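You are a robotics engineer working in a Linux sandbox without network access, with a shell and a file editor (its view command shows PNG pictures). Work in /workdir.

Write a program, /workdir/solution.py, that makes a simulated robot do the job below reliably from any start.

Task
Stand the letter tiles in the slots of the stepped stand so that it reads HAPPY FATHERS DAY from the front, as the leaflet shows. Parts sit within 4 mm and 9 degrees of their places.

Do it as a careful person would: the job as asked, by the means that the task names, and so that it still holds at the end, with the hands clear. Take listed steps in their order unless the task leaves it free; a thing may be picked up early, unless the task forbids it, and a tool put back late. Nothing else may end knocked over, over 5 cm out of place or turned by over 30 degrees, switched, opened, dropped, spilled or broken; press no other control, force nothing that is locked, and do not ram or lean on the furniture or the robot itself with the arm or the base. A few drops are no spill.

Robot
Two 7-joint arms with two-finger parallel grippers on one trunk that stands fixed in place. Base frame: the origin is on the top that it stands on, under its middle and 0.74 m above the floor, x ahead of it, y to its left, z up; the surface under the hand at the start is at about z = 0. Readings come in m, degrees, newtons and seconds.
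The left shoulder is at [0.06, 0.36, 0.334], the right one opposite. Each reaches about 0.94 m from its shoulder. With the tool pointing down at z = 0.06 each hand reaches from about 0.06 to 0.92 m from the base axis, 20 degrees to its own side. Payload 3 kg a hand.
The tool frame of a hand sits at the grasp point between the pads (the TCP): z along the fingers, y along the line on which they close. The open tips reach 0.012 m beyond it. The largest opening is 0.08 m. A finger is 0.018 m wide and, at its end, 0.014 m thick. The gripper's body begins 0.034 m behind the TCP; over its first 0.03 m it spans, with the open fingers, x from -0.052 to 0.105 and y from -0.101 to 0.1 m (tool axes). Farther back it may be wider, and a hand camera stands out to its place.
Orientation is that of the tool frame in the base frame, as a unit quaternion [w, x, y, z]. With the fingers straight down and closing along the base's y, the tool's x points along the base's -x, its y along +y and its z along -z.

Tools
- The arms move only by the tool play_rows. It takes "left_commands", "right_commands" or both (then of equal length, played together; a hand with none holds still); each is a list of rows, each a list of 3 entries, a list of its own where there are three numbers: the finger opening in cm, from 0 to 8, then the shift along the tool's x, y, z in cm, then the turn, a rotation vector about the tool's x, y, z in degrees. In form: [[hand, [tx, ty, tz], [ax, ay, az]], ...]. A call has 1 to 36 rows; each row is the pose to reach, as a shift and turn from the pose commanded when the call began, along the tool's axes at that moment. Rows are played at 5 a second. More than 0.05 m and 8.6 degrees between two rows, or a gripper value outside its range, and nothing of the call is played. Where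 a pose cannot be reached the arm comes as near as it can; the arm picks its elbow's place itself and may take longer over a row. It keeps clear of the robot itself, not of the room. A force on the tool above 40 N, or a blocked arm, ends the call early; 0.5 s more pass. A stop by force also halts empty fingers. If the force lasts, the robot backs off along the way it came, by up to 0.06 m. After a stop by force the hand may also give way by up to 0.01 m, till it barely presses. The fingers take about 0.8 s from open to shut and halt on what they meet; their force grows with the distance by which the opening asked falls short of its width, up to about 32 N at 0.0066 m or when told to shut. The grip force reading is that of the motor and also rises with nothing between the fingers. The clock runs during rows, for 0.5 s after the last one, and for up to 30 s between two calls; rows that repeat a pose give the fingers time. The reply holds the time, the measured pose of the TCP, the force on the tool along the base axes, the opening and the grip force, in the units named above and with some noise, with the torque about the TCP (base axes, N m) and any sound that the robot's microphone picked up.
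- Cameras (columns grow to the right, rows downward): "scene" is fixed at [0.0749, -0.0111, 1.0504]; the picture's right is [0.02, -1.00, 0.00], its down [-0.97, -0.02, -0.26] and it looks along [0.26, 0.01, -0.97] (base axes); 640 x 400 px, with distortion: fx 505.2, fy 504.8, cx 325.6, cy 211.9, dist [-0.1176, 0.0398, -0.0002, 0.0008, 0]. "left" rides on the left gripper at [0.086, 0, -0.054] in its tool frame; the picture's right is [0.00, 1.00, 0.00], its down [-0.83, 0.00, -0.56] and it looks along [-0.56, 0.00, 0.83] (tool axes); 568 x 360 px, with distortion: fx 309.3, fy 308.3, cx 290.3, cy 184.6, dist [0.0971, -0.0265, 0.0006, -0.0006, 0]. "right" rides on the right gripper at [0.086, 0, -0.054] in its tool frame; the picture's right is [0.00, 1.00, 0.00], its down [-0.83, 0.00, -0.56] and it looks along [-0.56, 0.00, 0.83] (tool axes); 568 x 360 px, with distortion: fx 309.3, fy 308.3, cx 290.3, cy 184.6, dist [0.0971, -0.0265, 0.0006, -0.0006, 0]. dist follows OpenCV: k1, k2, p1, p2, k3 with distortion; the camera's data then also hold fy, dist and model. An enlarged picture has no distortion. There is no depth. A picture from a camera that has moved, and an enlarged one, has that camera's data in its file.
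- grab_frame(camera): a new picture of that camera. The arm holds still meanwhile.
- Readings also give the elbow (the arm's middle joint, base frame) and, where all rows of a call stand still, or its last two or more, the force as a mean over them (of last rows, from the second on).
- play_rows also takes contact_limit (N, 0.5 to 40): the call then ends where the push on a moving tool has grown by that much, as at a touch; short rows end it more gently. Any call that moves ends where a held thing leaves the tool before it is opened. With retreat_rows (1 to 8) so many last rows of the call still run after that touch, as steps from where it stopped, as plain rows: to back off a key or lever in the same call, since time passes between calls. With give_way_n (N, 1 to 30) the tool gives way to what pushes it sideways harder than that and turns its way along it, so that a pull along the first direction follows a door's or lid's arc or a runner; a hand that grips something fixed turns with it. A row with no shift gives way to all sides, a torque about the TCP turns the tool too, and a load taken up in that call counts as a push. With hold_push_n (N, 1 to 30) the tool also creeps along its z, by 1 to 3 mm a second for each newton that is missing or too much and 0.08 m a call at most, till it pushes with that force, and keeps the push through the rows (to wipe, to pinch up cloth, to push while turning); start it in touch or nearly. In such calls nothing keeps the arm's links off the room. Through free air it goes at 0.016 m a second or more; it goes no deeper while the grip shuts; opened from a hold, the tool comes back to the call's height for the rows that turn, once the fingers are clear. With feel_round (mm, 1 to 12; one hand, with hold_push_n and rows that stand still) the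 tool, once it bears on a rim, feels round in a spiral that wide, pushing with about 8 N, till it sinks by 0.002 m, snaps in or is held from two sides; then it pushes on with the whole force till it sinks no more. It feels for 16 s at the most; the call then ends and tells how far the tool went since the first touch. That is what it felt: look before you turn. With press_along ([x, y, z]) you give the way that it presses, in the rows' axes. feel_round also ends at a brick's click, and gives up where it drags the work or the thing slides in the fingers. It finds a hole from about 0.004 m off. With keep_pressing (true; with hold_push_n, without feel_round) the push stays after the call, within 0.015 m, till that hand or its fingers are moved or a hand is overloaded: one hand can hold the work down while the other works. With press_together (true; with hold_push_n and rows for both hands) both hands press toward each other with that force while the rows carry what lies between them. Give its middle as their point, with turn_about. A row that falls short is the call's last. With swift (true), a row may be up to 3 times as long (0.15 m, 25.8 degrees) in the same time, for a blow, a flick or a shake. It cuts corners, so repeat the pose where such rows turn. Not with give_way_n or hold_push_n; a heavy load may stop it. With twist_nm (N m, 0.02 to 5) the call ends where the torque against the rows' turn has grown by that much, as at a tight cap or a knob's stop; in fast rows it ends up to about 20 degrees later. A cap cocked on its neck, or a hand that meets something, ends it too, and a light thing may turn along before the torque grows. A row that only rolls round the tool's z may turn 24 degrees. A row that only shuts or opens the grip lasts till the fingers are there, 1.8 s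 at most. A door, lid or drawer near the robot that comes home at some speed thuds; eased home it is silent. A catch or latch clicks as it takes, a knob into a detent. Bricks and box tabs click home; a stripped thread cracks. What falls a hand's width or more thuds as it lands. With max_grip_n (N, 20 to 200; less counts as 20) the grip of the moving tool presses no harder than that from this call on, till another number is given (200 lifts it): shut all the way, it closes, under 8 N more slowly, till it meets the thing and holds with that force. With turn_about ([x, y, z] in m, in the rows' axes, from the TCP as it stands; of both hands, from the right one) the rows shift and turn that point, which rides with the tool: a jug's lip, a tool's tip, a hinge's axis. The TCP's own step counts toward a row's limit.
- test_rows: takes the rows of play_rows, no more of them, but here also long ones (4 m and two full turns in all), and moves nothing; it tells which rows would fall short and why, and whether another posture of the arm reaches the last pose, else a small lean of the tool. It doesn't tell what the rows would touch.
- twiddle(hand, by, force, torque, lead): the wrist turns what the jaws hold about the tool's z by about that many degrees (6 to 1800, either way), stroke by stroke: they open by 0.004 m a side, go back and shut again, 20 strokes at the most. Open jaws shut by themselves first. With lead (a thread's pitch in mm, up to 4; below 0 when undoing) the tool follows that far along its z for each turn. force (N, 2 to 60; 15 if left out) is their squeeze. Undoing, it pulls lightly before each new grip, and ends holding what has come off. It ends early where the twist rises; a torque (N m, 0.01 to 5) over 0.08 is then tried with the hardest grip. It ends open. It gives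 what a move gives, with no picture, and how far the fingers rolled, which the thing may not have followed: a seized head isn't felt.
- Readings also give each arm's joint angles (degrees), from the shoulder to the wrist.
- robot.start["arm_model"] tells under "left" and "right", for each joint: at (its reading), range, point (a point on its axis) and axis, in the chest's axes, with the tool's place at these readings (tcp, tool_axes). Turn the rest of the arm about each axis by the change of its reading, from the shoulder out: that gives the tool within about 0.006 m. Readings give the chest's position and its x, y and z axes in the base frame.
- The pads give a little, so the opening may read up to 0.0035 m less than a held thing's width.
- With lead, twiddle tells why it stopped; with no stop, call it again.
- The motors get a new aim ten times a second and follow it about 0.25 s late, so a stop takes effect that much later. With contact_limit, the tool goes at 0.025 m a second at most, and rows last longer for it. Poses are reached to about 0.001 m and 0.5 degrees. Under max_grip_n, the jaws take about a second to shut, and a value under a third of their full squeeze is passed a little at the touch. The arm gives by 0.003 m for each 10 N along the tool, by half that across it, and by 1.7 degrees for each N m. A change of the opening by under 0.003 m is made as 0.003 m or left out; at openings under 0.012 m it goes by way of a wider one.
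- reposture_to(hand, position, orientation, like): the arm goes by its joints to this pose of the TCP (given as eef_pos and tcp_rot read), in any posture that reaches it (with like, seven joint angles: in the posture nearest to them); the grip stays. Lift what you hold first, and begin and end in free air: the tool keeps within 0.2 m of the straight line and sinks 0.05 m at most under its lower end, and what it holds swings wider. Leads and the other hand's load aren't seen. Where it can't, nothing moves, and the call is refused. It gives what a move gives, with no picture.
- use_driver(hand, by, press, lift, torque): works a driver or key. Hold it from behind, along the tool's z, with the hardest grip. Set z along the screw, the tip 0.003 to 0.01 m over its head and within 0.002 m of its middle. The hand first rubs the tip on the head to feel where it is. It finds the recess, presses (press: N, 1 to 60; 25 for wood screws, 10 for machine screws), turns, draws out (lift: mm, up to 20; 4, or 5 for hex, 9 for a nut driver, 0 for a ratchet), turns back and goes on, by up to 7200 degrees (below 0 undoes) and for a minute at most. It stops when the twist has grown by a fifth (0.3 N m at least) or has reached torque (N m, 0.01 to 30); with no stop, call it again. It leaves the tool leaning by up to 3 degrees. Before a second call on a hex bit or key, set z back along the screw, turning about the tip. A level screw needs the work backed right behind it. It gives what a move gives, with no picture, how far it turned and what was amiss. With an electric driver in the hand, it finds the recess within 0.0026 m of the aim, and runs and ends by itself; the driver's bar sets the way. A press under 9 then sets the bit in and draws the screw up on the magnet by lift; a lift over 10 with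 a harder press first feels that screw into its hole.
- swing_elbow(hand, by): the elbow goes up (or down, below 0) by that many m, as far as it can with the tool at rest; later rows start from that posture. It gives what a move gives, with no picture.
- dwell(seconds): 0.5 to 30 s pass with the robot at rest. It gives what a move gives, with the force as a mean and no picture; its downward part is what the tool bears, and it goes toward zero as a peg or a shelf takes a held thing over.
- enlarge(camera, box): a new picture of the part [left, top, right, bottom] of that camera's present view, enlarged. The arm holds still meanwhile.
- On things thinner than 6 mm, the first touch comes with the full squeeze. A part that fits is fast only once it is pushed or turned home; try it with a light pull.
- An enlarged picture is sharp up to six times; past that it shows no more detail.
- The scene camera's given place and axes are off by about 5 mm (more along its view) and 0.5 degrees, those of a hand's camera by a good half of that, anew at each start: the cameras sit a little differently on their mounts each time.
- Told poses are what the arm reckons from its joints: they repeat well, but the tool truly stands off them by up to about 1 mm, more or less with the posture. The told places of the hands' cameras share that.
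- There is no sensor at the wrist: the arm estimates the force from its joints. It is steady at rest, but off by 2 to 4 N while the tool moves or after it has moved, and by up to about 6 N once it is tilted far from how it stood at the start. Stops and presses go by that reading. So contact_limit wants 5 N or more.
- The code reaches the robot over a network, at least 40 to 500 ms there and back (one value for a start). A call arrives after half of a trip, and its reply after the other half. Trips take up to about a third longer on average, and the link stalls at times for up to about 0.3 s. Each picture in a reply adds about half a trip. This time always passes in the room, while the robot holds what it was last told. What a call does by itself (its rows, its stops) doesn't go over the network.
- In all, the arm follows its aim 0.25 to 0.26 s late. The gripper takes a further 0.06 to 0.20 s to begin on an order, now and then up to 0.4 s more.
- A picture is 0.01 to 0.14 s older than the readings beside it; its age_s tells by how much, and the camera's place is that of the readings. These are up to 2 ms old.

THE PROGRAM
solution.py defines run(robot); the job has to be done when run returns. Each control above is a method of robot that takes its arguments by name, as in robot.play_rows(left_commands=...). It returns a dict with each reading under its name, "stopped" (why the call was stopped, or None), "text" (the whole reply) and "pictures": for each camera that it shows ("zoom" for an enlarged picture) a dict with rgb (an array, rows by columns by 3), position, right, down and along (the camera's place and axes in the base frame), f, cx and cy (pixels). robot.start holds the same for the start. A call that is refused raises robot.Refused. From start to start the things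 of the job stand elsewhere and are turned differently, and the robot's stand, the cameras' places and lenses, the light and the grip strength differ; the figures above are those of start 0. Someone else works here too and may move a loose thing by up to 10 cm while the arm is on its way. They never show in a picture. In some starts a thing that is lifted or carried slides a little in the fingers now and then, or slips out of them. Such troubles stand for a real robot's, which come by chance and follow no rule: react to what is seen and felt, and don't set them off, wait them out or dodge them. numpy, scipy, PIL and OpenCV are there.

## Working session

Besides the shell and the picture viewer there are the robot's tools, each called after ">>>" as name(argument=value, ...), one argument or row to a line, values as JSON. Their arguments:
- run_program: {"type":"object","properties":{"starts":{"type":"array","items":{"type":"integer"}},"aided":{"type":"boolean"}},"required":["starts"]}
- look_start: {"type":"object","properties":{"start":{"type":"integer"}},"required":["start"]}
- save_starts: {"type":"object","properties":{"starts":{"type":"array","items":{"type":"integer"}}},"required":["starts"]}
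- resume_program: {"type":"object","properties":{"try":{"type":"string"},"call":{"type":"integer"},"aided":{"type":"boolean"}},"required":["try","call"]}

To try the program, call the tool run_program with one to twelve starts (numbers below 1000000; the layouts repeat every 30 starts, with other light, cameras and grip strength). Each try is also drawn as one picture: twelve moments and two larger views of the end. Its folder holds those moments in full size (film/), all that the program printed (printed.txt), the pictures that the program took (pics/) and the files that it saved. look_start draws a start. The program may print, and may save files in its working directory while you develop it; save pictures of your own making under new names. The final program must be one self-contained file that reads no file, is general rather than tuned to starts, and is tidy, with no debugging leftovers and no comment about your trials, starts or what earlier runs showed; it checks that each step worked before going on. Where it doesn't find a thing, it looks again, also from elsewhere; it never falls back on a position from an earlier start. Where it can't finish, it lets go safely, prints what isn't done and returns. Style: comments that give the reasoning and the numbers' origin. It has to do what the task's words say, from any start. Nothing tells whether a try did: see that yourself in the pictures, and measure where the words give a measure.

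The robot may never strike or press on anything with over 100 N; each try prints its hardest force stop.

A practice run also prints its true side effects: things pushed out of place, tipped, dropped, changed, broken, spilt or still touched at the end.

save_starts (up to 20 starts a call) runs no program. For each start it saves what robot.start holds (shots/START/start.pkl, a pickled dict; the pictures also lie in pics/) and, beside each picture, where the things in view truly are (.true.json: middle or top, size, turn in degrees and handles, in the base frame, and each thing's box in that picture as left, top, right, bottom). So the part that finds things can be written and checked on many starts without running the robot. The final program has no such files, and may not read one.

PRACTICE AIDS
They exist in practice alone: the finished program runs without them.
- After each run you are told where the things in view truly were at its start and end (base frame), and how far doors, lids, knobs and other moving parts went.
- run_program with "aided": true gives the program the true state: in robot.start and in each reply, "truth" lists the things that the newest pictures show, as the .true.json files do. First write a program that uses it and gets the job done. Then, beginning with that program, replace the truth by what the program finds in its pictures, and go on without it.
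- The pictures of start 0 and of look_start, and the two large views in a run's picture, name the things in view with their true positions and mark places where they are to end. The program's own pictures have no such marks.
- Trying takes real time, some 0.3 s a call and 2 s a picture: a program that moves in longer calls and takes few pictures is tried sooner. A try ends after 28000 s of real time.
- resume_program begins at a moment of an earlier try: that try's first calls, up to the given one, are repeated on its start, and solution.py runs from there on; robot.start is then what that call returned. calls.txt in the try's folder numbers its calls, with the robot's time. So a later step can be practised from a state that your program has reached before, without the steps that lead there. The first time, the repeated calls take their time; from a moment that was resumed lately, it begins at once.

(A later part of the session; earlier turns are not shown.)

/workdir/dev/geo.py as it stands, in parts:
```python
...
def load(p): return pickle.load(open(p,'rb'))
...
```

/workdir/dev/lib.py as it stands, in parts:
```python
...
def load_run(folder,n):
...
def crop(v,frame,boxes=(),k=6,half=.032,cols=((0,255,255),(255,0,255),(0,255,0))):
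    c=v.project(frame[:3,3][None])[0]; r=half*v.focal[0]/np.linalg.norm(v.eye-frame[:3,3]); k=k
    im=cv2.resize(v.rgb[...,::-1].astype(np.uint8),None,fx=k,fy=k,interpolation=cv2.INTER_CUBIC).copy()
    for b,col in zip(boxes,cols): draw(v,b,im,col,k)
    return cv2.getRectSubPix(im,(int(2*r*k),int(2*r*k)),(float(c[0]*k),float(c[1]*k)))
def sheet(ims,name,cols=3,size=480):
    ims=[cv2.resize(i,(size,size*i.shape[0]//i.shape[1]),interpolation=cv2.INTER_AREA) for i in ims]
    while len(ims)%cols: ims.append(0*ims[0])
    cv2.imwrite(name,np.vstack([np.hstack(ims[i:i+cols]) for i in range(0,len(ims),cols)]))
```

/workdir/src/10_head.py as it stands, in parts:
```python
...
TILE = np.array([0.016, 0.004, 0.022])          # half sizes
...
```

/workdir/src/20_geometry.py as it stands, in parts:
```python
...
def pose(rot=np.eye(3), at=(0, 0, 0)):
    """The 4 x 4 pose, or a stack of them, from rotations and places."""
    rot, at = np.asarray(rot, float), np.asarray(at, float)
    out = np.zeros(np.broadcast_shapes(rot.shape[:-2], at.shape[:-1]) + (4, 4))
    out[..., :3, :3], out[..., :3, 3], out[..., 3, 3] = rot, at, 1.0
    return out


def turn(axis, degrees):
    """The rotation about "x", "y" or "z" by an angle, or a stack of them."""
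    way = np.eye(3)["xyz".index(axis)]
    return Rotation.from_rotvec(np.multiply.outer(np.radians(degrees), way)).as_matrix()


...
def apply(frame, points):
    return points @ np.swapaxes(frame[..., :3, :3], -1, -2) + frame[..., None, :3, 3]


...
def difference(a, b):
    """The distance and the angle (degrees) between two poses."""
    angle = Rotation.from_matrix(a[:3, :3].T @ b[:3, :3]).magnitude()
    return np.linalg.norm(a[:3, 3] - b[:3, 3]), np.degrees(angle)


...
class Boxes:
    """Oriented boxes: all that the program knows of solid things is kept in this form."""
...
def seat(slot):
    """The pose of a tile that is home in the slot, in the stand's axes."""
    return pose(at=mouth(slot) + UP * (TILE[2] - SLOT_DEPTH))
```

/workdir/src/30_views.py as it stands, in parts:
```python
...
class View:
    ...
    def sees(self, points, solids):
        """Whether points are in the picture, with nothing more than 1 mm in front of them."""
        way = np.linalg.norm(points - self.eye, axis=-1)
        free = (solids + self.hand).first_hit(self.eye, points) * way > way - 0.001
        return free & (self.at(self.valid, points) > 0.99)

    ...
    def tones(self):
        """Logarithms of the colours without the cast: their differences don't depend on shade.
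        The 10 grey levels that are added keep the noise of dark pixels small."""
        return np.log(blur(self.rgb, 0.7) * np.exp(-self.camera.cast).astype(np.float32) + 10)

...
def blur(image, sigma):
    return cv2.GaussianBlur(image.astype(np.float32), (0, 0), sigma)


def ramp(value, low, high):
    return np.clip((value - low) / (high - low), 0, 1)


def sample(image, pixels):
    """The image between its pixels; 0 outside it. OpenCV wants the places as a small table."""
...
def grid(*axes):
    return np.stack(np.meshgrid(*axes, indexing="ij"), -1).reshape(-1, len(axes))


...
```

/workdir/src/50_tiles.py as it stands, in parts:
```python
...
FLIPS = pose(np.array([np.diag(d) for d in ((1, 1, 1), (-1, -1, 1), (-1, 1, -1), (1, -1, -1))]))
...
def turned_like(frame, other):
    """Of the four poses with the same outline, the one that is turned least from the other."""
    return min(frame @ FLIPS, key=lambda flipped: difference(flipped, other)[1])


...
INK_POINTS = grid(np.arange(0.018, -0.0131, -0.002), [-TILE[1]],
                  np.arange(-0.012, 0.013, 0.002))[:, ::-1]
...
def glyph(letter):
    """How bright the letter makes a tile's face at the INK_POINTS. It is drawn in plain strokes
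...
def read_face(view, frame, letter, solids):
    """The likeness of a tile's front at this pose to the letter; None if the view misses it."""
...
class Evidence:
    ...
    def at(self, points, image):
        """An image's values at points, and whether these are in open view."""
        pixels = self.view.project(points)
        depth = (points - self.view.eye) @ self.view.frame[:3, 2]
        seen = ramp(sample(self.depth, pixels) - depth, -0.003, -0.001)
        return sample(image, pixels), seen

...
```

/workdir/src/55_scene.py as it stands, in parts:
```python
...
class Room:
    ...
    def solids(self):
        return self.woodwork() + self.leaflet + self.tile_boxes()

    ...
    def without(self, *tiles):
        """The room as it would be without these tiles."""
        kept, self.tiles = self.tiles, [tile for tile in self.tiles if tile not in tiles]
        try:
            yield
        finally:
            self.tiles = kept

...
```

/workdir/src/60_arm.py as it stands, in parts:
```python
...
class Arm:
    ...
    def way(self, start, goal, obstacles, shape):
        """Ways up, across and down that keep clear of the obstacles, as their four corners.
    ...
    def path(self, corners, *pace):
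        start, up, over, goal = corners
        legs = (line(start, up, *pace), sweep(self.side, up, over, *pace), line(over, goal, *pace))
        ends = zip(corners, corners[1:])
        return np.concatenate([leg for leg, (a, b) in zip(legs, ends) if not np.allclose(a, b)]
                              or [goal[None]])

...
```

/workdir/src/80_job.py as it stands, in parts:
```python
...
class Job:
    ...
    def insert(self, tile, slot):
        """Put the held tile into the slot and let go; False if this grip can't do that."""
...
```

>>> run_program(
  starts=[92,94,95,96,99,101,103,112],
  aided=true,
)

```text
start 92: the program ran to its end; ended at 1715 s after 793 calls; force stops 0; side effects: none; picture: runs/022_start92/film.png
truly, at the start (base frame, m): letter stand middle [0.339, 0.02, 0.039], turned 70.0 degrees; letter tile middle [0.25, 0.218, 0.027], turned -90.0 degrees; letter tile middle [0.335, -0.301, 0.027], turned -90.0 degrees; letter tile middle [0.42, 0.311, 0.027], turned -90.0 degrees; letter tile middle [0.25, -0.27, 0.027], turned -90.0 degrees; letter tile middle [0.25, 0.28, 0.027], turned -90.0 degrees; letter tile middle [0.25, -0.208, 0.027], turned -90.0 degrees; letter tile middle [0.335, 0.218, 0.027], turned -90.0 degrees; letter tile middle [0.335, -0.239, 0.027], turned -90.0 degrees; letter tile middle [0.335, 0.28, 0.027], turned -90.0 degrees; letter tile middle [0.42, -0.239, 0.027], turned -90.0 degrees; letter tile middle [0.335, 0.342, 0.027], turned -90.0 degrees; letter tile middle [0.25, -0.332, 0.027], turned -90.0 degrees; letter tile middle [0.42, 0.249, 0.027], turned -90.0 degrees; letter tile middle [0.25, 0.342, 0.027], turned -90.0 degrees; letter tile middle [0.42, -0.301, 0.027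], turned -90.0 degrees
truly, at the end (base frame, m): letter stand middle [0.338, 0.02, 0.039], turned 70.0 degrees; letter tile middle [0.346, 0.017, 0.061], turned 70.0 degrees; letter tile middle [0.39, 0.001, 0.033], turned 70.0 degrees; letter tile middle [0.317, 0.071, 0.089], turned 70.0 degrees; letter tile middle [0.303, 0.033, 0.089], turned 70.0 degrees; letter tile middle [0.402, 0.039, 0.033], turned 70.0 degrees; letter tile middle [0.304, -0.096, 0.061], turned 70.0 degrees; letter tile middle [0.318, -0.058, 0.061], turned 70.0 degrees; letter tile middle [0.332, -0.021, 0.061], turned 70.0 degrees; letter tile middle [0.275, -0.042, 0.089], turned 70.0 degrees; letter tile middle [0.36, 0.054, 0.061], turned 70.0 degrees; letter tile middle [0.373, 0.092, 0.061], turned 70.0 degrees; letter tile middle [0.388, 0.13, 0.061], turned 70.0 degrees; letter tile middle [0.375, -0.037, 0.033], turned 70.0 degrees; letter tile middle [0.289, -0.004, 0.089], turned 70.0 degrees; letter tile middle [0.33, 0.108, 0.089], turned 70.0 degrees
The stand reads HAPPY FATHERS DAY
clock 1715 cpu 337 pics 143

start 94: the program ran to its end; ended at 746 s after 452 calls; force stops 0; side effects: none; picture: runs/022_start94/film.png
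truly, at the start (base frame, m): letter stand middle [0.311, 0.06, 0.039], turned -103.0 degrees; letter tile middle [0.25, 0.268, 0.027], turned -90.0 degrees; letter tile middle [0.335, -0.251, 0.027], turned -90.0 degrees; letter tile middle [0.42, 0.361, 0.027], turned -90.0 degrees; letter tile middle [0.25, -0.22, 0.027], turned -90.0 degrees; letter tile middle [0.25, 0.33, 0.027], turned -90.0 degrees; letter tile middle [0.25, -0.158, 0.027], turned -90.0 degrees; letter tile middle [0.335, 0.268, 0.027], turned -90.0 degrees; letter tile middle [0.335, -0.189, 0.027], turned -90.0 degrees; letter tile middle [0.335, 0.33, 0.027], turned -90.0 degrees; letter tile middle [0.42, -0.189, 0.027], turned -90.0 degrees; letter tile middle [0.335, 0.392, 0.027], turned -90.0 degrees; letter tile middle [0.25, -0.282, 0.027], turned -90.0 degrees; letter tile middle [0.42, 0.299, 0.027], turned -90.0 degrees; letter tile middle [0.25, 0.392, 0.027], turned -90.0 degrees; letter tile middle [0.42, -0.251, 0.027], turned -90.0 degrees
truly, at the end (base frame, m): letter stand middle [0.31, 0.061, 0.039], turned -103.0 degrees; letter tile middle [0.365, 0.13, 0.089], turned -104.0 degrees; letter tile middle [0.356, 0.091, 0.089], turned -104.0 degrees; letter tile middle [0.347, 0.052, 0.089], turned -103.0 degrees; letter tile middle [0.338, 0.013, 0.089], turned -103.0 degrees; letter tile middle [0.329, -0.026, 0.089], turned -103.0 degrees; letter tile middle [0.328, 0.18, 0.061], turned -102.0 degrees; letter tile middle [0.257, 0.073, 0.033], turned -103.0 degrees; letter tile middle [0.311, 0.101, 0.061], turned -103.0 degrees; letter tile middle [0.302, 0.063, 0.061], turned -103.0 degrees; letter tile middle [0.293, 0.024, 0.061], turned -102.0 degrees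; letter tile middle [0.284, -0.015, 0.061], turned -103.0 degrees; letter tile middle [0.275, -0.054, 0.061], turned -103.0 degrees; letter tile middle [0.266, 0.112, 0.033], turned -102.0 degrees; letter tile middle [0.32, 0.14, 0.061], turned -103.0 degrees; letter tile middle [0.248, 0.033, 0.033], turned -103.0 degrees
The stand reads HAPPY FATHERS DAY
clock 746 cpu 51 pics 81

start 95: the program ran to its end; ended at 759 s after 453 calls; force stops 0; side effects: none; picture: runs/022_start95/film.png
truly, at the start (base frame, m): letter stand middle [0.304, -0.059, 0.039], turned -17.0 degrees; letter tile middle [0.25, 0.168, 0.027], turned -90.0 degrees; letter tile middle [0.335, -0.351, 0.027], turned -90.0 degrees; letter tile middle [0.42, 0.261, 0.027], turned -90.0 degrees; letter tile middle [0.25, -0.32, 0.027], turned -90.0 degrees; letter tile middle [0.25, 0.23, 0.027], turned -90.0 degrees; letter tile middle [0.25, -0.258, 0.027], turned -90.0 degrees; letter tile middle [0.335, 0.168, 0.027], turned -90.0 degrees; letter tile middle [0.335, -0.289, 0.027], turned -90.0 degrees; letter tile middle [0.335, 0.23, 0.027], turned -90.0 degrees; letter tile middle [0.42, -0.289, 0.027], turned -90.0 degrees; letter tile middle [0.335, 0.292, 0.027], turned -90.0 degrees; letter tile middle [0.25, -0.382, 0.027], turned -90.0 degrees; letter tile middle [0.42, 0.199, 0.027], turned -90.0 degrees; letter tile middle [0.25, 0.292, 0.027], turned -90.0 degrees; letter tile middle [0.42, -0.351, 0.027], turned -90.0 degrees
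truly, at the end (base frame, m): letter stand middle [0.304, -0.059, 0.039], turned -17.0 degrees; letter tile middle [0.239, 0.0, 0.089], turned -17.0 degrees; letter tile middle [0.288, -0.111, 0.033], turned -16.0 degrees; letter tile middle [0.353, -0.035, 0.089], turned -17.0 degrees; letter tile middle [0.315, -0.023, 0.089], turned -17.0 degrees; letter tile middle [0.327, -0.122, 0.033], turned -17.0 degrees; letter tile middle [0.187, -0.032, 0.061], turned -17.0 degrees; letter tile middle [0.225, -0.044, 0.061], turned -17.0 degrees; letter tile middle [0.264, -0.055, 0.061], turned -17.0 degrees; letter tile middle [0.302, -0.067, 0.061], turned -17.0 degrees; letter tile middle [0.34, -0.078, 0.061], turned -17.0 degrees; letter tile middle [0.379, -0.091, 0.061], turned -17.0 degrees; letter tile middle [0.417, -0.102, 0.061], turned -18.0 degrees; letter tile middle [0.25, -0.099, 0.033], turned -17.0 degrees; letter tile middle [0.278, -0.011, 0.089], turned -17.0 degrees; letter tile middle [0.392, -0.046, 0.089], turned -17.0 degrees
The stand reads HAPPY FATHERS DAY
clock 759 cpu 51 pics 81

start 96: the program ran to its end; ended at 902 s after 512 calls; force stops 0; side effects: none; picture: runs/022_start96/film.png
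truly, at the start (base frame, m): letter stand middle [0.305, -0.089, 0.039], turned -77.0 degrees; letter tile middle [0.25, 0.118, 0.027], turned -90.0 degrees; letter tile middle [0.335, -0.401, 0.027], turned -90.0 degrees; letter tile middle [0.42, 0.211, 0.027], turned -90.0 degrees; letter tile middle [0.25, -0.37, 0.027], turned -90.0 degrees; letter tile middle [0.25, 0.18, 0.027], turned -90.0 degrees; letter tile middle [0.25, -0.308, 0.027], turned -90.0 degrees; letter tile middle [0.335, 0.118, 0.027], turned -90.0 degrees; letter tile middle [0.335, -0.339, 0.027], turned -90.0 degrees; letter tile middle [0.335, 0.18, 0.027], turned -90.0 degrees; letter tile middle [0.42, -0.339, 0.027], turned -90.0 degrees; letter tile middle [0.335, 0.242, 0.027], turned -90.0 degrees; letter tile middle [0.25, -0.432, 0.027], turned -90.0 degrees; letter tile middle [0.42, 0.149, 0.027], turned -90.0 degrees; letter tile middle [0.25, 0.242, 0.027], turned -90.0 degrees; letter tile middle [0.42, -0.401, 0.027], turned -90.0 degrees
truly, at the end (base frame, m): letter stand middle [0.304, -0.089, 0.039], turned -77.0 degrees; letter tile middle [0.323, -0.002, 0.089], turned -76.0 degrees; letter tile middle [0.331, -0.041, 0.089], turned -77.0 degrees; letter tile middle [0.35, -0.119, 0.089], turned -78.0 degrees; letter tile middle [0.341, -0.08, 0.089], turned -77.0 degrees; letter tile middle [0.359, -0.158, 0.089], turned -77.0 degrees; letter tile middle [0.269, 0.027, 0.061], turned -77.0 degrees; letter tile middle [0.251, -0.101, 0.033], turned -77.0 degrees; letter tile middle [0.287, -0.051, 0.061], turned -77.0 degrees; letter tile middle [0.296, -0.09, 0.061], turned -77.0 degrees; letter tile middle [0.305, -0.129, 0.061], turned -77.0 degrees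; letter tile middle [0.314, -0.169, 0.061], turned -77.0 degrees; letter tile middle [0.322, -0.207, 0.061], turned -77.0 degrees; letter tile middle [0.243, -0.061, 0.033], turned -77.0 degrees; letter tile middle [0.278, -0.013, 0.061], turned -77.0 degrees; letter tile middle [0.26, -0.14, 0.033], turned -77.0 degrees
The stand reads HAPPY FATHERS DAY
clock 902 cpu 86 pics 87

start 99: the program ran to its end; ended at 795 s after 473 calls; force stops 0; side effects: none; picture: runs/022_start99/film.png
truly, at the start (base frame, m): letter stand middle [0.305, 0.037, 0.039], turned -159.0 degrees; letter tile middle [0.25, 0.218, 0.027], turned -90.0 degrees; letter tile middle [0.335, -0.301, 0.027], turned -90.0 degrees; letter tile middle [0.42, 0.311, 0.027], turned -90.0 degrees; letter tile middle [0.25, -0.27, 0.027], turned -90.0 degrees; letter tile middle [0.25, 0.28, 0.027], turned -90.0 degrees; letter tile middle [0.25, -0.208, 0.027], turned -90.0 degrees; letter tile middle [0.335, 0.218, 0.027], turned -90.0 degrees; letter tile middle [0.335, -0.239, 0.027], turned -90.0 degrees; letter tile middle [0.335, 0.28, 0.027], turned -90.0 degrees; letter tile middle [0.42, -0.239, 0.027], turned -90.0 degrees; letter tile middle [0.335, 0.342, 0.027], turned -90.0 degrees; letter tile middle [0.25, -0.332, 0.027], turned -90.0 degrees; letter tile middle [0.42, 0.249, 0.027], turned -90.0 degrees; letter tile middle [0.25, 0.342, 0.027], turned -90.0 degrees; letter tile middle [0.42, -0.301, 0.027], turned -90.0 degrees
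truly, at the end (base frame, m): letter stand middle [0.305, 0.037, 0.039], turned -159.0 degrees; letter tile middle [0.303, 0.044, 0.061], turned -159.0 degrees; letter tile middle [0.286, 0.087, 0.033], turned -159.0 degrees; letter tile middle [0.319, 0.001, 0.089], turned -159.0 degrees; letter tile middle [0.282, -0.013, 0.089], turned -159.0 degrees; letter tile middle [0.245, -0.027, 0.089], turned -159.0 degrees; letter tile middle [0.414, 0.087, 0.061], turned -159.0 degrees; letter tile middle [0.377, 0.074, 0.061], turned -159.0 degrees; letter tile middle [0.34, 0.058, 0.061], turned -159.0 degrees; letter tile middle [0.394, 0.03, 0.089], turned -159.0 degrees; letter tile middle [0.266, 0.029, 0.061], turned -159.0 degrees; letter tile middle [0.228, 0.015, 0.061], turned -159.0 degrees; letter tile middle [0.191, 0.001, 0.061], turned -159.0 degrees; letter tile middle [0.323, 0.101, 0.033], turned -160.0 degrees; letter tile middle [0.356, 0.015, 0.089], turned -159.0 degrees; letter tile middle [0.248, 0.072, 0.033], turned -159.0 degrees
The stand reads HAPPY FATHERS DAY
clock 795 cpu 71 pics 86

start 101: the program ran to its end; ended at 1019 s after 504 calls; force stops 0; side effects: none; picture: runs/022_start101/film.png
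truly, at the start (base frame, m): letter stand middle [0.27, 0.034, 0.039], turned 18.0 degrees; letter tile middle [0.2, 0.268, 0.027], turned -90.0 degrees; letter tile middle [0.285, -0.251, 0.027], turned -90.0 degrees; letter tile middle [0.37, 0.361, 0.027], turned -90.0 degrees; letter tile middle [0.2, -0.22, 0.027], turned -90.0 degrees; letter tile middle [0.2, 0.33, 0.027], turned -90.0 degrees; letter tile middle [0.2, -0.158, 0.027], turned -90.0 degrees; letter tile middle [0.285, 0.268, 0.027], turned -90.0 degrees; letter tile middle [0.285, -0.189, 0.027], turned -90.0 degrees; letter tile middle [0.285, 0.33, 0.027], turned -90.0 degrees; letter tile middle [0.37, -0.189, 0.027], turned -90.0 degrees; letter tile middle [0.285, 0.392, 0.027], turned -90.0 degrees; letter tile middle [0.2, -0.282, 0.027], turned -90.0 degrees; letter tile middle [0.37, 0.299, 0.027], turned -90.0 degrees; letter tile middle [0.2, 0.392, 0.027], turned -90.0 degrees; letter tile middle [0.37, -0.251, 0.027], turned -90.0 degrees
truly, at the end (base frame, m): letter stand middle [0.27, 0.034, 0.039], turned 18.0 degrees; letter tile middle [0.182, 0.045, 0.089], turned 18.0 degrees; letter tile middle [0.221, 0.057, 0.089], turned 18.0 degrees; letter tile middle [0.296, 0.082, 0.089], turned 18.0 degrees; letter tile middle [0.258, 0.07, 0.089], turned 19.0 degrees; letter tile middle [0.326, -0.004, 0.033], turned 18.0 degrees; letter tile middle [0.16, -0.012, 0.061], turned 18.0 degrees; letter tile middle [0.197, 0.001, 0.061], turned 18.0 degrees; letter tile middle [0.235, 0.014, 0.061], turned 18.0 degrees; letter tile middle [0.273, 0.026, 0.061], turned 18.0 degrees; letter tile middle [0.311, 0.039, 0.061], turned 18.0 degrees; letter tile middle [0.349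, 0.051, 0.061], turned 18.0 degrees; letter tile middle [0.387, 0.064, 0.061], turned 18.0 degrees; letter tile middle [0.249, -0.03, 0.033], turned 19.0 degrees; letter tile middle [0.288, -0.018, 0.033], turned 18.0 degrees; letter tile middle [0.334, 0.095, 0.089], turned 18.0 degrees
The stand reads HAPPY FATHERS DAY
clock 1018 cpu 89 pics 86

start 103: the program ran to its end; ended at 723 s after 435 calls; force stops 0; side effects: none; picture: runs/022_start103/film.png
truly, at the start (base frame, m): letter stand middle [0.336, 0.011, 0.039], turned -98.0 degrees; letter tile middle [0.25, 0.218, 0.027], turned -90.0 degrees; letter tile middle [0.335, -0.301, 0.027], turned -90.0 degrees; letter tile middle [0.42, 0.311, 0.027], turned -90.0 degrees; letter tile middle [0.25, -0.27, 0.027], turned -90.0 degrees; letter tile middle [0.25, 0.28, 0.027], turned -90.0 degrees; letter tile middle [0.25, -0.208, 0.027], turned -90.0 degrees; letter tile middle [0.335, 0.218, 0.027], turned -90.0 degrees; letter tile middle [0.335, -0.239, 0.027], turned -90.0 degrees; letter tile middle [0.335, 0.28, 0.027], turned -90.0 degrees; letter tile middle [0.42, -0.239, 0.027], turned -90.0 degrees; letter tile middle [0.335, 0.342, 0.027], turned -90.0 degrees; letter tile middle [0.25, -0.332, 0.027], turned -90.0 degrees; letter tile middle [0.42, 0.249, 0.027], turned -90.0 degrees; letter tile middle [0.25, 0.342, 0.027], turned -90.0 degrees; letter tile middle [0.42, -0.301, 0.027], turned -90.0 degrees
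truly, at the end (base frame, m): letter stand middle [0.336, 0.011, 0.039], turned -98.0 degrees; letter tile middle [0.384, 0.086, 0.089], turned -98.0 degrees; letter tile middle [0.338, 0.092, 0.061], turned -98.0 degrees; letter tile middle [0.368, -0.033, 0.089], turned -98.0 degrees; letter tile middle [0.373, 0.006, 0.089], turned -98.0 degrees; letter tile middle [0.363, -0.073, 0.089], turned -98.0 degrees; letter tile middle [0.344, 0.131, 0.061], turned -98.0 degrees; letter tile middle [0.282, 0.018, 0.033], turned -98.0 degrees; letter tile middle [0.333, 0.052, 0.061], turned -97.0 degrees; letter tile middle [0.328, 0.013, 0.061], turned -98.0 degrees; letter tile middle [0.322, -0.028, 0.061], turned -97.0 degrees; letter tile middle [0.317, -0.067, 0.061], turned -98.0 degrees; letter tile middle [0.311, -0.106, 0.061], turned -98.0 degrees; letter tile middle [0.287, 0.059, 0.033], turned -98.0 degrees; letter tile middle [0.379, 0.045, 0.089], turned -98.0 degrees; letter tile middle [0.277, -0.022, 0.033], turned -97.0 degrees
The stand reads HAPPY FATHERS DAY
clock 722 cpu 50 pics 79

start 112: the program ran to its end; ended at 1059 s after 540 calls; force stops 0; side effects: none; picture: runs/022_start112/film.png
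truly, at the start (base frame, m): letter stand middle [0.343, 0.039, 0.039], turned 82.0 degrees; letter tile middle [0.2, 0.268, 0.027], turned -90.0 degrees; letter tile middle [0.285, -0.251, 0.027], turned -90.0 degrees; letter tile middle [0.37, 0.361, 0.027], turned -90.0 degrees; letter tile middle [0.2, -0.22, 0.027], turned -90.0 degrees; letter tile middle [0.2, 0.33, 0.027], turned -90.0 degrees; letter tile middle [0.2, -0.158, 0.027], turned -90.0 degrees; letter tile middle [0.285, 0.268, 0.027], turned -90.0 degrees; letter tile middle [0.285, -0.189, 0.027], turned -90.0 degrees; letter tile middle [0.285, 0.33, 0.027], turned -90.0 degrees; letter tile middle [0.37, -0.189, 0.027], turned -90.0 degrees; letter tile middle [0.285, 0.392, 0.027], turned -90.0 degrees; letter tile middle [0.2, -0.282, 0.027], turned -90.0 degrees; letter tile middle [0.37, 0.299, 0.027], turned -90.0 degrees; letter tile middle [0.2, 0.392, 0.027], turned -90.0 degrees; letter tile middle [0.37, -0.251, 0.027], turned -90.0 degrees
truly, at the end (base frame, m): letter stand middle [0.343, 0.039, 0.039], turned 82.0 degrees; letter tile middle [0.294, -0.035, 0.089], turned 81.0 degrees; letter tile middle [0.339, -0.042, 0.061], turned 82.0 degrees; letter tile middle [0.312, 0.084, 0.089], turned 82.0 degrees; letter tile middle [0.306, 0.045, 0.089], turned 81.0 degrees; letter tile middle [0.402, 0.071, 0.033], turned 82.0 degrees; letter tile middle [0.334, -0.081, 0.061], turned 81.0 degrees; letter tile middle [0.299, 0.005, 0.089], turned 81.0 degrees; letter tile middle [0.345, -0.001, 0.061], turned 82.0 degrees; letter tile middle [0.351, 0.038, 0.061], turned 82.0 degrees; letter tile middle [0.357, 0.078, 0.061], turned 81.0 degrees; letter tile middle [0.363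, 0.117, 0.061], turned 82.0 degrees; letter tile middle [0.368, 0.156, 0.061], turned 81.0 degrees; letter tile middle [0.391, -0.009, 0.033], turned 82.0 degrees; letter tile middle [0.397, 0.031, 0.033], turned 82.0 degrees; letter tile middle [0.317, 0.123, 0.089], turned 82.0 degrees
DAY, letter 2: the A didn't stay where it was put
The stand reads HAPPY FATHERS DAY
clock 1059 cpu 105 pics 90
```

```bash
cd /workdir; cat dev/show.sh; ls runs/022_start92 | grep -v '^v[0-9]'; grep -e CHOOSE -e MISHAP -e INSPECT -e FOUND runs/022_start92/log.txt | sed 's/\.\([] ]\)/\1/g; s/-0\([] ]\)/0\1/g; s/\[ */[/g; s/ CHOOSE//; s/ lean / /; s/  */ /g' | cut -c1-130
```

```text
#!/bin/sh
# show.sh run from to : compact log
grep -v -e ' match ' runs/$1/log.txt | awk -v a=${2:-0} -v b=${3:-99999} '$1>=a && $1<=b' | sed 's/hand would fall short: //; s/(1 is at the shoulder)//; s/of the arm reaches the last pose//; s/the force on the tool//; s/  */ /g' | cut -c1-${W:-140} | awk '/test:/{n++; if(n<=2) print; next} {if(n>2) print "   ... " n " tests"; n=0; k=$0; sub(/^ *[0-9]+/,"",k); if(k!=p) print; p=k}'
calls.txt
film
film.png
log.txt
pics
printed.txt
room.pkl
solution.py
 103 (0, 0) H [335 279 27] z[0 0 10] y[10 0 0] read right x 20 front g315 slot
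 156 (0, 2) P [250 -270 27] z[0 0 10] y[10 0 0] left x 0 blind g331 slot
 217 (0, 4) Y [420 -301 27] z[0 0 10] y[10 0 0] read right x 20 front g317 slot
 254 (0, 1) A [250 341 27] z[0 0 10] y[10 0 0] right x 0 blind g330 slot
 308 (0, 3) P [420 310 27] z[0 0 10] y[10 0 0] read right y 10 blind g755 slot
 364 (0, 3) P [316 70 95] z[0 0 10] y[-9 3 0] read right y 2 blind g818 slot
 406 (1, 0) F [250 -209 27] z[0 0 10] y[10 0 0] left x 10 front g311 slot
 457 (1, 2) T [335 -239 27] z[0 0 10] y[10 0 0] read left x 0 front g309 slot
 509 (1, 4) E [420 -239 27] z[0 0 10] y[10 0 0] read left x 0 front g309 slot
 560 (1, 6) S [250 -332 27] z[0 0 10] y[10 0 0] left x 0 blind g331 slot
 625 (1, 1) A [335 217 27] z[0 0 10] y[10 0 0] read right y 20 blind g773 slot
 668 (1, 3) H [250 218 27] z[0 0 10] y[10 0 0] right y 0 blind g752 slot
 748 (1, 3) H [180 94 22] z[0 0 10] y[5 -9 0] right y 0 blind g818 slot
 796 (1, 5) R [335 341 27] z[0 0 10] y[10 0 0] read right y 0 blind g749 slot
 836 (2, 0) D [420 248 27] z[0 0 10] y[10 0 0] read right x 10 front g313 slot
 906 (2, 2) Y [250 279 27] z[0 0 10] y[10 0 0] right x 10 front g313 slot
 966 (2, 1) A [335 -301 27] z[0 0 10] y[10 0 0] read left x 0 front g308 slot
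 1031 INSPECT False
 1083 FOUND A [389 1 33] z[0 0 -10] y[9 -3 0] True err [0 0 0] tilt 180/0
 1083 none (2, 1) [389 1 33] z[0 0 -10] y[9 -3 0]
 1201 FOUND A [389 1 33] z[0 0 -10] y[9 -3 0] True err [0 0 0] tilt 180/0
 1201 none (2, 1) [389 1 33] z[0 0 -10] y[9 -3 0]
 1329 FOUND A [389 1 33] z[0 0 -10] y[9 -3 0] True err [0 0 0] tilt 180/0
 1329 none (2, 1) [389 1 33] z[0 0 -10] y[9 -3 0]
 1439 FOUND A [389 1 33] z[0 0 -10] y[-9 3 0] False err [0 0 0] tilt 180/0
 1439 none (2, 1) [389 1 33] z[0 0 -10] y[-9 3 0]
 1548 FOUND A [390 1 33] z[0 0 10] y[-9 3 0] True err [0 0 0] tilt 0/0
 1548 (1, 2) T [459 -7 22] z[0 0 10] y[0 10 0] read left y 0 blind g752 slot
 1594 (1, 4) E [420 -126 22] z[0 0 10] y[5 9 0] read left y 0 blind g752 slot
 1641 (1, 3) H [460 -87 22] z[0 0 10] y[5 9 0] read left y 10 blind g827 slot
 1701 INSPECT True
```

```bash
cd /workdir && grep -n -B14 -A16 MISHAP runs/022_start112/log.txt | sed 's/\.\([] ]\)/\1/g; s/-0\([] ]\)/0\1/g; s/\[ */[/g; s/ CHOOSE//; s/ lean / /; s/  */ /g' | cut -c1-150
```

```text
185- 919 release [0.1 -0.1 -0.2] [-0.2 -0.1 -0.2]
186- 922 tile v78 1.00 [0.3 0.2 0 ] [0 0 0.2]
187- 922 claim A None False
188- 942 (2, 1) A [440 299 22] z[0 0 10] y[5 -9 0] left x 10 front g312 slot
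189- 949 tile v79 0.98 [-0.3 -0.2 0 ] [0 0 0]
190- 966 tile v80 0.98 [-0.1 0.5 -0.1] [0.2 0 0 ]
191- 966 stand v80 0.90 [0.2 0.1 -0.5] [0 0 0]
192- 978 stand v81 0.86 [-0.8 0 -0.4] [0 0 0]
193- 978 tile v81 1.00 [-0.6 0 0.1] [-0.1 -0.2 0 ]
194- 980 STOP changed by as much as was asked; the com None
195- 980 play ended [1 -0.4 -1.7] [-0.2 -0.2 0 ] [-1.1, 0.1, -0.5] [58.2, 17.9, -13.5, 147.1, -11.0, 7.5, -132.0]
196- 981 release [-0.1 0.4 7.7] [-0.2 -0.3 -0.1]
197- 984 stand v82 0.88 [0.7 0.1 -0.4] [0 0 0.1]
198- 984 tile v82 1.00 [0.2 -0.3 0 ] [-2 -0.1 -0.3]
199: 984 MISHAP the A didn't stay where it was put
200- 993 stand v83 0.93 [0.4 -0.5 0 ] [0 0 0.1]
201- 1005 match [85, 84] 0.61 [394 29 44] z[0 0 -10] y[10 -1 0]
202- 1005 match [85, 84] 0.78 [393 28 36] z[2 1 10] y[10 -2 -1]
203- 1005 match [85, 84] 0.73 [394 34 44] z[0 0 10] y[10 -1 0]
204- 1005 match [85, 84] 0.65 [394 28 44] z[0 0 -10] y[10 -2 0]
205- 1005 match [85, 84] 0.71 [395 31 35] z[-1 0 -10] y[10 -1 -1]
206- 1005 match [85, 84] 0.65 [394 28 44] z[0 0 -10] y[10 -2 0]
207- 1005 match [84, 85] 0.00 [489 95 4] z[10 0 0] y[0 0 10]
208- 1005 match [84, 85] 0.00 [491 79 83] z[0 0 10] y[10 -1 0]
209- 1005 match [84, 85] 0.00 [490 83 22] z[0 0 10] y[10 0 0]
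210- 1005 match [84, 85] 0.00 [488 52 4] z[10 0 0] y[0 0 10]
211- 1005 match [84, 85] 0.00 [510 60 134] z[-6 -2 8] y[0 -10 -2]
212- 1005 match [84, 85] 0.00 [510 60 22] z[0 0 10] y[0 -10 0]
213- 1005 match [84, 85] 0.00 [489 93 4] z[10 0 0] y[0 0 10]
214- 1005 match [84, 85] 0.00 [498 76 74] z[-1 -2 10] y[10 0 1]
215- 1005 match [84, 85] 0.00 [498 76 22] z[0 0 10] y[10 0 0]
```

```bash
cd /workdir && awk '$1>=1010 && $1<=1084' runs/022_start92/log.txt | grep -e 'tile v' -e match | cut -c1-110 | tail -32 | awk 'NR<=3 || NR>14'; python3 - <<'E'
import sys; sys.path.insert(0,'dev')
from lib import *
ims=[]
def show(F,n,slot=(2,1)):
    v,r=load_run(F,n); fr=r.stand@seat(slot); t=min(r.tiles,key=lambda t:difference(t.frame,fr)[0]); t.resting=False
    m=np.array([read_face(v,fr@f,'A',r.solids()) for f in FLIPS],float); way=v.eye-fr[:3,3]
    print(n,m,'facing %.2f d %.2f'%(-way@fr[:3,1]/np.linalg.norm(way),np.linalg.norm(way)),v.sees(apply(fr,INK_POINTS),r.solids()).mean())
    ims.append(crop(v,fr,[Boxes(fr,TILE)],k=6,half=.03))
for n in range(82,92): show('runs/022_start92',n)
for n in (82,86): show('runs/022_start112',n)
sheet(ims,'/tmp/o.png',4,280)
E
```

```text
  1026   tile v89 0.95 [-0.3  0.   0.8] [-0.1 -0.1  0.1]
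  1026   tile v89 1.00 [-0.6  0.1  0.5] [-0.1 -0.1 -0.2]
  1026   tile v89 0.95 [0.4 0.1 0.6] [ 1.1 -0.5 -0.7]
  1053   match [93, 92] 0.63 [389.   3.  44.] z[  0.  -0. -10.] y[ 9. -4.  0.]
  1053   match [93, 92] 0.83 [389.   2.  35.] z[  0.   1. -10.] y[ 9. -3.  0.]
  1053   match [93, 92] 0.64 [389.   3.  44.] z[ -0.  -0. -10.] y[ 9. -4. -0.]
  1053   match [93, 92] 0.00 [555. -41.  16.] z[-2. 10.  0.] y[-10.  -2.   0.]
  1053   match [93, 92] 0.00 [533. -43. 123.] z[ 5.  5. -7.] y[7. 1. 7.]
  1053   match [93, 92] 0.00 [554. -43.   4.] z[8. 6. 0.] y[-0.  0. 10.]
  1053   match [93, 92] 0.00 [558. -21.  22.] z[  0.   0. -10.] y[10.  1.  0.]
  1053   match [93, 92] 0.00 [560. -11.  80.] z[-4.  3.  8.] y[9. 1. 4.]
  1053   match [93, 92] 0.00 [557. -12.  22.] z[-0. -0. 10.] y[10.  1. -0.]
  1053   match [92] 0.00 [540. 108.   4.] z[-10.  -3.   0.] y[ -0.  -0. -10.]
  1053   match [92] 0.00 [483. 104. 129.] z[ 4.  5. -7.] y[8. 1. 5.]
  1053   match [92] 0.00 [489. 106.  22.] z[ -0.  -0. -10.] y[10.  2.  0.]
  1053   match [92, 93] 0.00 [549. 122.  22.] z[ -0.   0. -10.] y[-0. 10.  0.]
  1053   match [92, 93] 0.00 [548.  93.  32.] z[-0. -1. 10.] y[-10.  -1.  -0.]
  1053   match [92, 93] 0.00 [548.  93.  22.] z[-0. -0. 10.] y[-10.  -1.  -0.]
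  1083   match [94, 95, 96] 0.92 [389.   1.  33.] z[  0.  -0. -10.] y[ 9. -3.  0.]
  1083   match [94, 95, 96] 0.93 [389.   1.  33.] z[  0.  -0. -10.] y[ 9. -3.  0.]
  1083   match [94, 95, 96] 0.92 [389.   1.  33.] z[ -0.   0. -10.] y[ 9. -3. -0.]
82 [0.132   nan 0.447   nan] facing 0.36 d 0.22 0.9375
83 [-0.294    nan  0.277    nan] facing 0.58 d 0.14 0.9375
84 [-0.154    nan  0.388    nan] facing 0.46 d 0.17 0.9375
85 [nan nan nan nan] facing -0.06 d 0.36 0.0
86 [0.168   nan 0.415   nan] facing 0.40 d 0.21 0.9375
87 [-0.366    nan  0.084    nan] facing 0.66 d 0.13 0.9375
88 [0.468   nan 0.242   nan] facing 0.49 d 0.17 0.9375
89 [0.351   nan 0.312   nan] facing 0.34 d 0.22 0.9375
90 [0.384   nan 0.295   nan] facing 0.34 d 0.22 0.9375
91 [nan nan nan nan] facing -0.24 d 0.53 0.9375
82 [0.426   nan 0.258   nan] facing 0.43 d 0.18 0.9375
86 [nan nan nan nan] facing 0.01 d 0.21 0.9278846153846154
```

View /tmp/o.png

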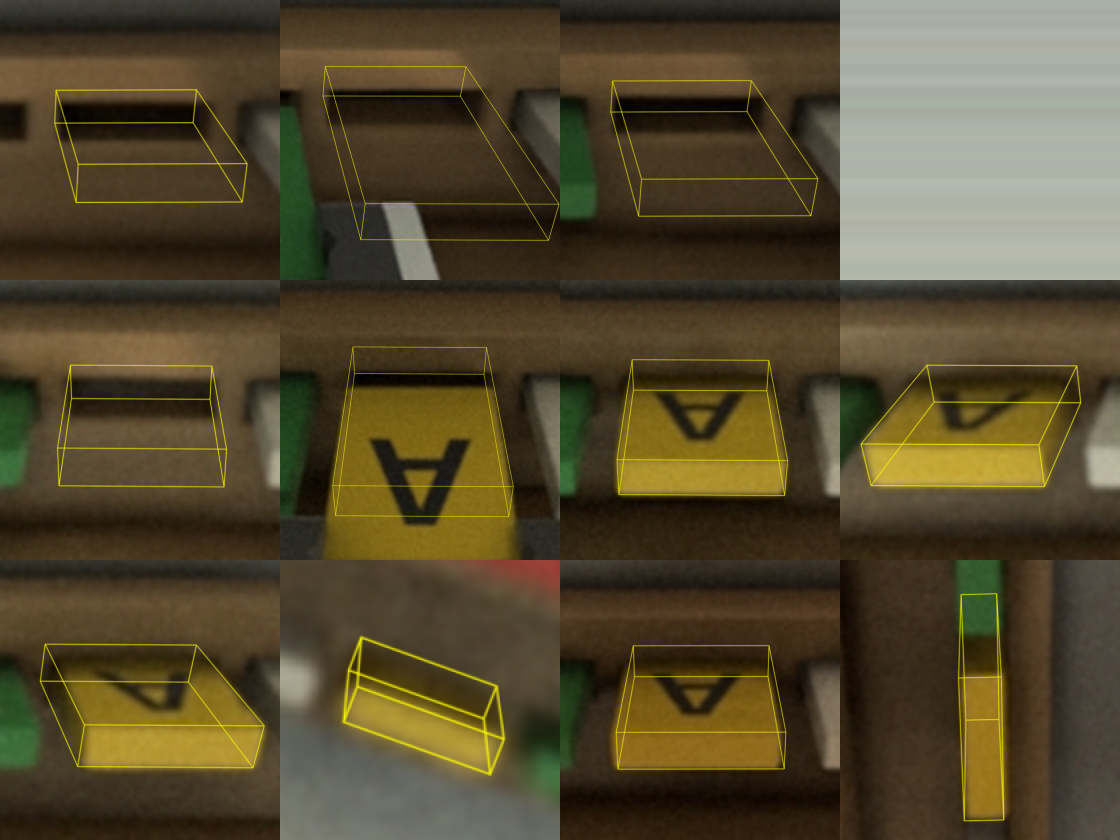

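```bash
cd /workdir && cat > dev/t_faces.py <<'E'
"""dump the faces (1 mm grid) of upright tiles in all logged fits, in their true way round"""
import sys; sys.path.insert(0,'/workdir/dev')
from lib import *
out=[]; P=grid(np.arange(.022,-.0221,-.001),[-TILE[1]],np.arange(-.016,.0161,.001))[:,::-1]
for F in sys.argv[2:]:
    for f in sorted(glob.glob(F+'/v*.pkl')):
        if 'fit' in f: continue
        n=int(f[-7:-4]); v,r=load_run(F,n)
        if len(r.tiles)<15 or not v.d['truth']: continue
        ts=[t for t in v.d['truth'] if 'tile' in t['name']]
        if not ts: continue
        cands=[(t,t.frame) for t in r.tiles if t.slot and n%3==0]
        if v.fit is not None:
            t=min(r.tiles,key=lambda t:difference(t.frame,v.fit)[0]); c=[t for t in r.tiles if not t.resting]
            if difference(t.frame,v.fit)[0]<.02: cands.append((t,v.fit))
            elif len(c)==1: cands.append((c[0],v.fit))
        light=v.tones.mean(2)
        for t,fit_ in cands:
            tr=min(ts,key=lambda t:np.linalg.norm(fit_[:3,3]-t['centre']))
            if np.linalg.norm(fit_[:3,3]-tr['centre'])>.003 or not(tr['tilt']<8 or tr['tilt']>172): continue
            T=pose(turn('z',tr['yaw'])@turn('x',180*(tr['tilt']>90)),tr['centre']); fr=turned_like(fit_,T)
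            if difference(fr,T)[1]>10: continue
            way=v.eye-fr[:3,3]; facing=-way@fr[:3,1]/np.linalg.norm(way)
            if abs(facing)<.25 or np.linalg.norm(way)>.3: continue
            if facing<0: fr=fr@FLIPS[1]
            with r.without(t): seen=v.sees(apply(fr,P),r.solids())
            if seen.mean()>.2: out.append(dict(run=F[5:],n=n,c=t.letter,facing=facing,fit=fit_ is v.fit,flip=tr['tilt']>90,light=v.at(light,apply(fr,P)).reshape(45,33),seen=seen.reshape(45,33),d=np.linalg.norm(way)))
pickle.dump(out,open(sys.argv[1],'wb')); print(len(out))
E
(python3 dev/t_faces.py /tmp/f1.pkl runs/022_* & python3 dev/t_faces.py /tmp/f2.pkl runs/017_start0 runs/018_start*; wait); python3 - <<'E'
import sys; sys.path.insert(0,'dev')
from lib import *
D=pickle.load(open('/tmp/f1.pkl','rb'))+pickle.load(open('/tmp/f2.pkl','rb'))
rows=[[],[]]
for c in 'HAPYFTERSD':
    d=[x for x in D if x['c']==c and x['facing']>.45 and x['fit'] and x['d']<.2]
    L=np.array([x['light']-np.median(x['light'][x['seen']]) for x in d]); S=np.array([x['seen'] for x in d])
    m=(L*S).sum(0)/(S.sum(0)+1e-9); print(c,len(d),end='; '); rows[0].append(np.clip(128+m*128/abs(m[5:35,5:28]).max(),0,255))
    P=grid(np.arange(.022,-.0221,-.001),[-TILE[1]],np.arange(-.016,.0161,.001))[:,::-1]; keep=INK_POINTS; globals()['INK_POINTS']=P; import lib; lib.INK_POINTS=P; glyph.cache_clear(); rows[1].append(128+glyph(c).reshape(45,33)/2)
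cv2.imwrite('/tmp/o.png',cv2.resize(np.vstack([np.hstack(r) for r in rows]).astype(np.uint8),None,fx=4,fy=4,interpolation=cv2.INTER_NEAREST))
E
```

```text
931
1123
H 34; A 38; P 35; Y 54; F 30; T 36; E 35; R 3; S 6; D 63; 
```

View /tmp/o.png

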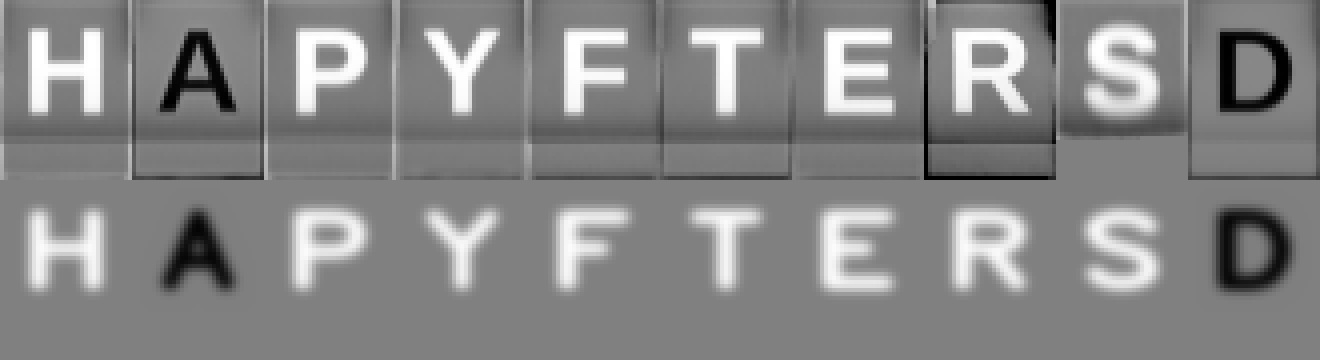

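```bash
cd /workdir && cat > /tmp/v.py <<'E'
import sys; sys.path.insert(0,'/workdir/dev')
from lib import *
D=pickle.load(open('/tmp/f1.pkl','rb'))+pickle.load(open('/tmp/f2.pkl','rb'))
@functools.cache
def gl(c,th,w,sg):
    page=np.zeros((200,200),np.uint8); cv2.putText(page,c,(30,160),cv2.FONT_HERSHEY_SIMPLEX,5,255,th)
    x,y,W,H=cv2.boundingRect(page); ink=cv2.resize(page[y:y+H,x:x+W],(w,20),interpolation=cv2.INTER_AREA)
    face=blur(np.pad(ink,((7,17),((32-w)//2,)*2))*(-1. if c in 'AD' else 1.),sg)
    return sample(face,np.dstack(np.meshgrid(np.arange(33)-.5,np.arange(45)-.5)))
def mark(L,S,G,low,rowmean):
    sl=(slice(4,22+low+1,2),slice(4,29,2)); L,S,G=L[sl],S[sl]*1.,G[sl]
    if (G*S).sum()/G.sum()<.5: return np.nan
    ax=1 if rowmean else None
    L,G=(a-(a*S).sum(ax,keepdims=True)/(S.sum(ax,keepdims=True)+1e-9) for a in(L,G)); w=S/S.sum()
    sl,sg=(np.sqrt((a*a*w).sum())+1e-9 for a in(L,G))
    return (L*G*w).sum()/sl/sg*ramp(sl,.04,.08)
for low,rowmean,th,w,sg in((8,0,22,18,1.2),(12,0,22,18,1.2),(12,1,22,18,1.2),(12,1,16,18,1.2),(12,1,16,18,.8),(12,1,13,18,1.2),(8,1,16,18,1.2),(16,1,16,18,1.2)):
    M=[];B=[]
    for x in D:
        G=gl(x['c'],th,w,sg); m=[mark(x['light'],x['seen'],G,low,rowmean),mark(x['light'][::-1,::-1],x['seen'][::-1,::-1],G,low,rowmean)]
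        (M if x['facing']>0 else B).append(m+[x['c']=='A',x['fit'],x['flip']])
    M,B=np.array(M,float),np.array(B,float); f=M[:,3]>0; p=lambda a,q:np.nanpercentile(a,q).round(2)
    print(low,rowmean,th,w,sg,'true',p(M[f,0],(0,1,5,50)),'unfit',p(M[~f,0],(0,1,5)),'margin',p((M[:,0]-M[:,1])[f],(0,1,5)),p((M[:,0]-M[:,1])[~f],(0,1)),'wrong',p(M[:,1],(99,100)),'back',p(B[:,:2],(95,99,100)),'ud',(M[:,0]-M[:,1])[M[:,4]>0].round(2)[-3:])
E
python3 /tmp/v.py
```

```text
8 0 22 18 1.2 true [0.5  0.65 0.69 0.89] unfit [-0.41 -0.04  0.53] margin [0.08 0.38 0.5 ] [-0.77 -0.12] wrong [0.46 0.65] back [0.26 0.34 0.45] ud [-0.12  0.07  0.14]
12 0 22 18 1.2 true [0.29 0.47 0.65 0.88] unfit [-0.44  0.03  0.45] margin [0.05 0.23 0.44] [-0.87 -0.12] wrong [0.41 0.58] back [0.34 0.39 0.5 ] ud [-0.14  0.06  0.14]
12 1 22 18 1.2 true [0.59 0.62 0.66 0.89] unfit [-0.45  0.    0.52] margin [0.15 0.28 0.36] [-0.42  0.  ] wrong [0.66 0.77] back [0.08 0.26 0.51] ud [0.26 0.37 0.37]
12 1 16 18 1.2 true [0.45 0.49 0.53 0.9 ] unfit [-0.45  0.    0.44] margin [0.14 0.28 0.35] [-0.43  0.  ] wrong [0.66 0.76] back [0.08 0.27 0.52] ud [0.25 0.37 0.37]
12 1 16 18 0.8 true [0.42 0.45 0.5  0.89] unfit [-0.43  0.    0.41] margin [0.14 0.27 0.34] [-0.4  0. ] wrong [0.64 0.74] back [0.07 0.24 0.47] ud [0.25 0.39 0.38]
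12 1 13 18 1.2 true [0.39 0.43 0.48 0.89] unfit [-0.45  0.    0.41] margin [0.14 0.27 0.34] [-0.43  0.  ] wrong [0.66 0.76] back [0.08 0.28 0.52] ud [0.25 0.37 0.36]
8 1 16 18 1.2 true [0.45 0.49 0.53 0.9 ] unfit [-0.45  0.    0.45] margin [0.07 0.2  0.28] [-0.43  0.  ] wrong [0.72 0.84] back [0.09 0.3  0.52] ud [0.23 0.34 0.33]
16 1 16 18 1.2 true [0.45 0.49 0.53 0.9 ] unfit [-0.45  0.    0.44] margin [0.2  0.31 0.38] [-0.44  0.  ] wrong [0.64 0.76] back [0.08 0.25 0.52] ud [0.25 0.37 0.37]
```

```bash
cd /workdir && python3 - <<'E'
s=open('/tmp/v.py').read()
a=s.index('for low,rowmean,th,w,sg in('); b=s.index('\n',a)
s=s[:a]+'for low,rowmean,th,w,sg in((12,1,22,18,1.2),(12,1,22,20,1.2),(12,1,27,18,1.2),(12,1,27,20,1.2),(12,1,22,18,1.6),(14,1,25,18,1.2)):'+s[b:]
s+="    print('   A',p(M[f&(M[:,2]>0),0],(0,50)),'others',p(M[f&(M[:,2]==0),0],(0,1,50)))\n"
open('/tmp/v2.py','w').write(s)
E
python3 /tmp/v2.py
```

```text
12 1 22 18 1.2 true [0.59 0.62 0.66 0.89] unfit [-0.45  0.    0.52] margin [0.15 0.28 0.36] [-0.42  0.  ] wrong [0.66 0.77] back [0.08 0.26 0.51] ud [0.26 0.37 0.37]
   A [0.75 0.8 ] others [0.59 0.62 0.9 ]
12 1 22 20 1.2 true [0.42 0.45 0.51 0.85] unfit [-0.46  0.01  0.43] margin [0.15 0.29 0.34] [-0.45  0.  ] wrong [0.66 0.77] back [0.09 0.32 0.55] ud [0.27 0.37 0.37]
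   A [0.75 0.81] others [0.42 0.45 0.87]
12 1 27 18 1.2 true [0.66 0.69 0.73 0.88] unfit [-0.52  0.    0.56] margin [0.15 0.29 0.37] [-0.48  0.  ] wrong [0.65 0.76] back [0.09 0.24 0.54] ud [0.27 0.37 0.37]
   A [0.73 0.77] others [0.66 0.69 0.89]
12 1 27 20 1.2 true [0.53 0.56 0.61 0.85] unfit [-0.46  0.01  0.5 ] margin [0.15 0.29 0.35] [-0.43  0.  ] wrong [0.66 0.77] back [0.09 0.28 0.55] ud [0.28 0.36 0.37]
   A [0.74 0.78] others [0.53 0.56 0.86]
12 1 22 18 1.6 true [0.59 0.63 0.67 0.87] unfit [-0.47  0.    0.54] margin [0.15 0.28 0.35] [-0.44  0.  ] wrong [0.66 0.76] back [0.09 0.28 0.55] ud [0.25 0.35 0.35]
   A [0.71 0.76] others [0.59 0.62 0.89]
14 1 25 18 1.2 true [0.64 0.67 0.71 0.88] unfit [-0.49  0.    0.55] margin [0.19 0.32 0.39] [-0.45  0.  ] wrong [0.64 0.77] back [0.08 0.24 0.5 ] ud [0.26 0.37 0.37]
   A [0.73 0.78] others [0.64 0.67 0.9 ]
```

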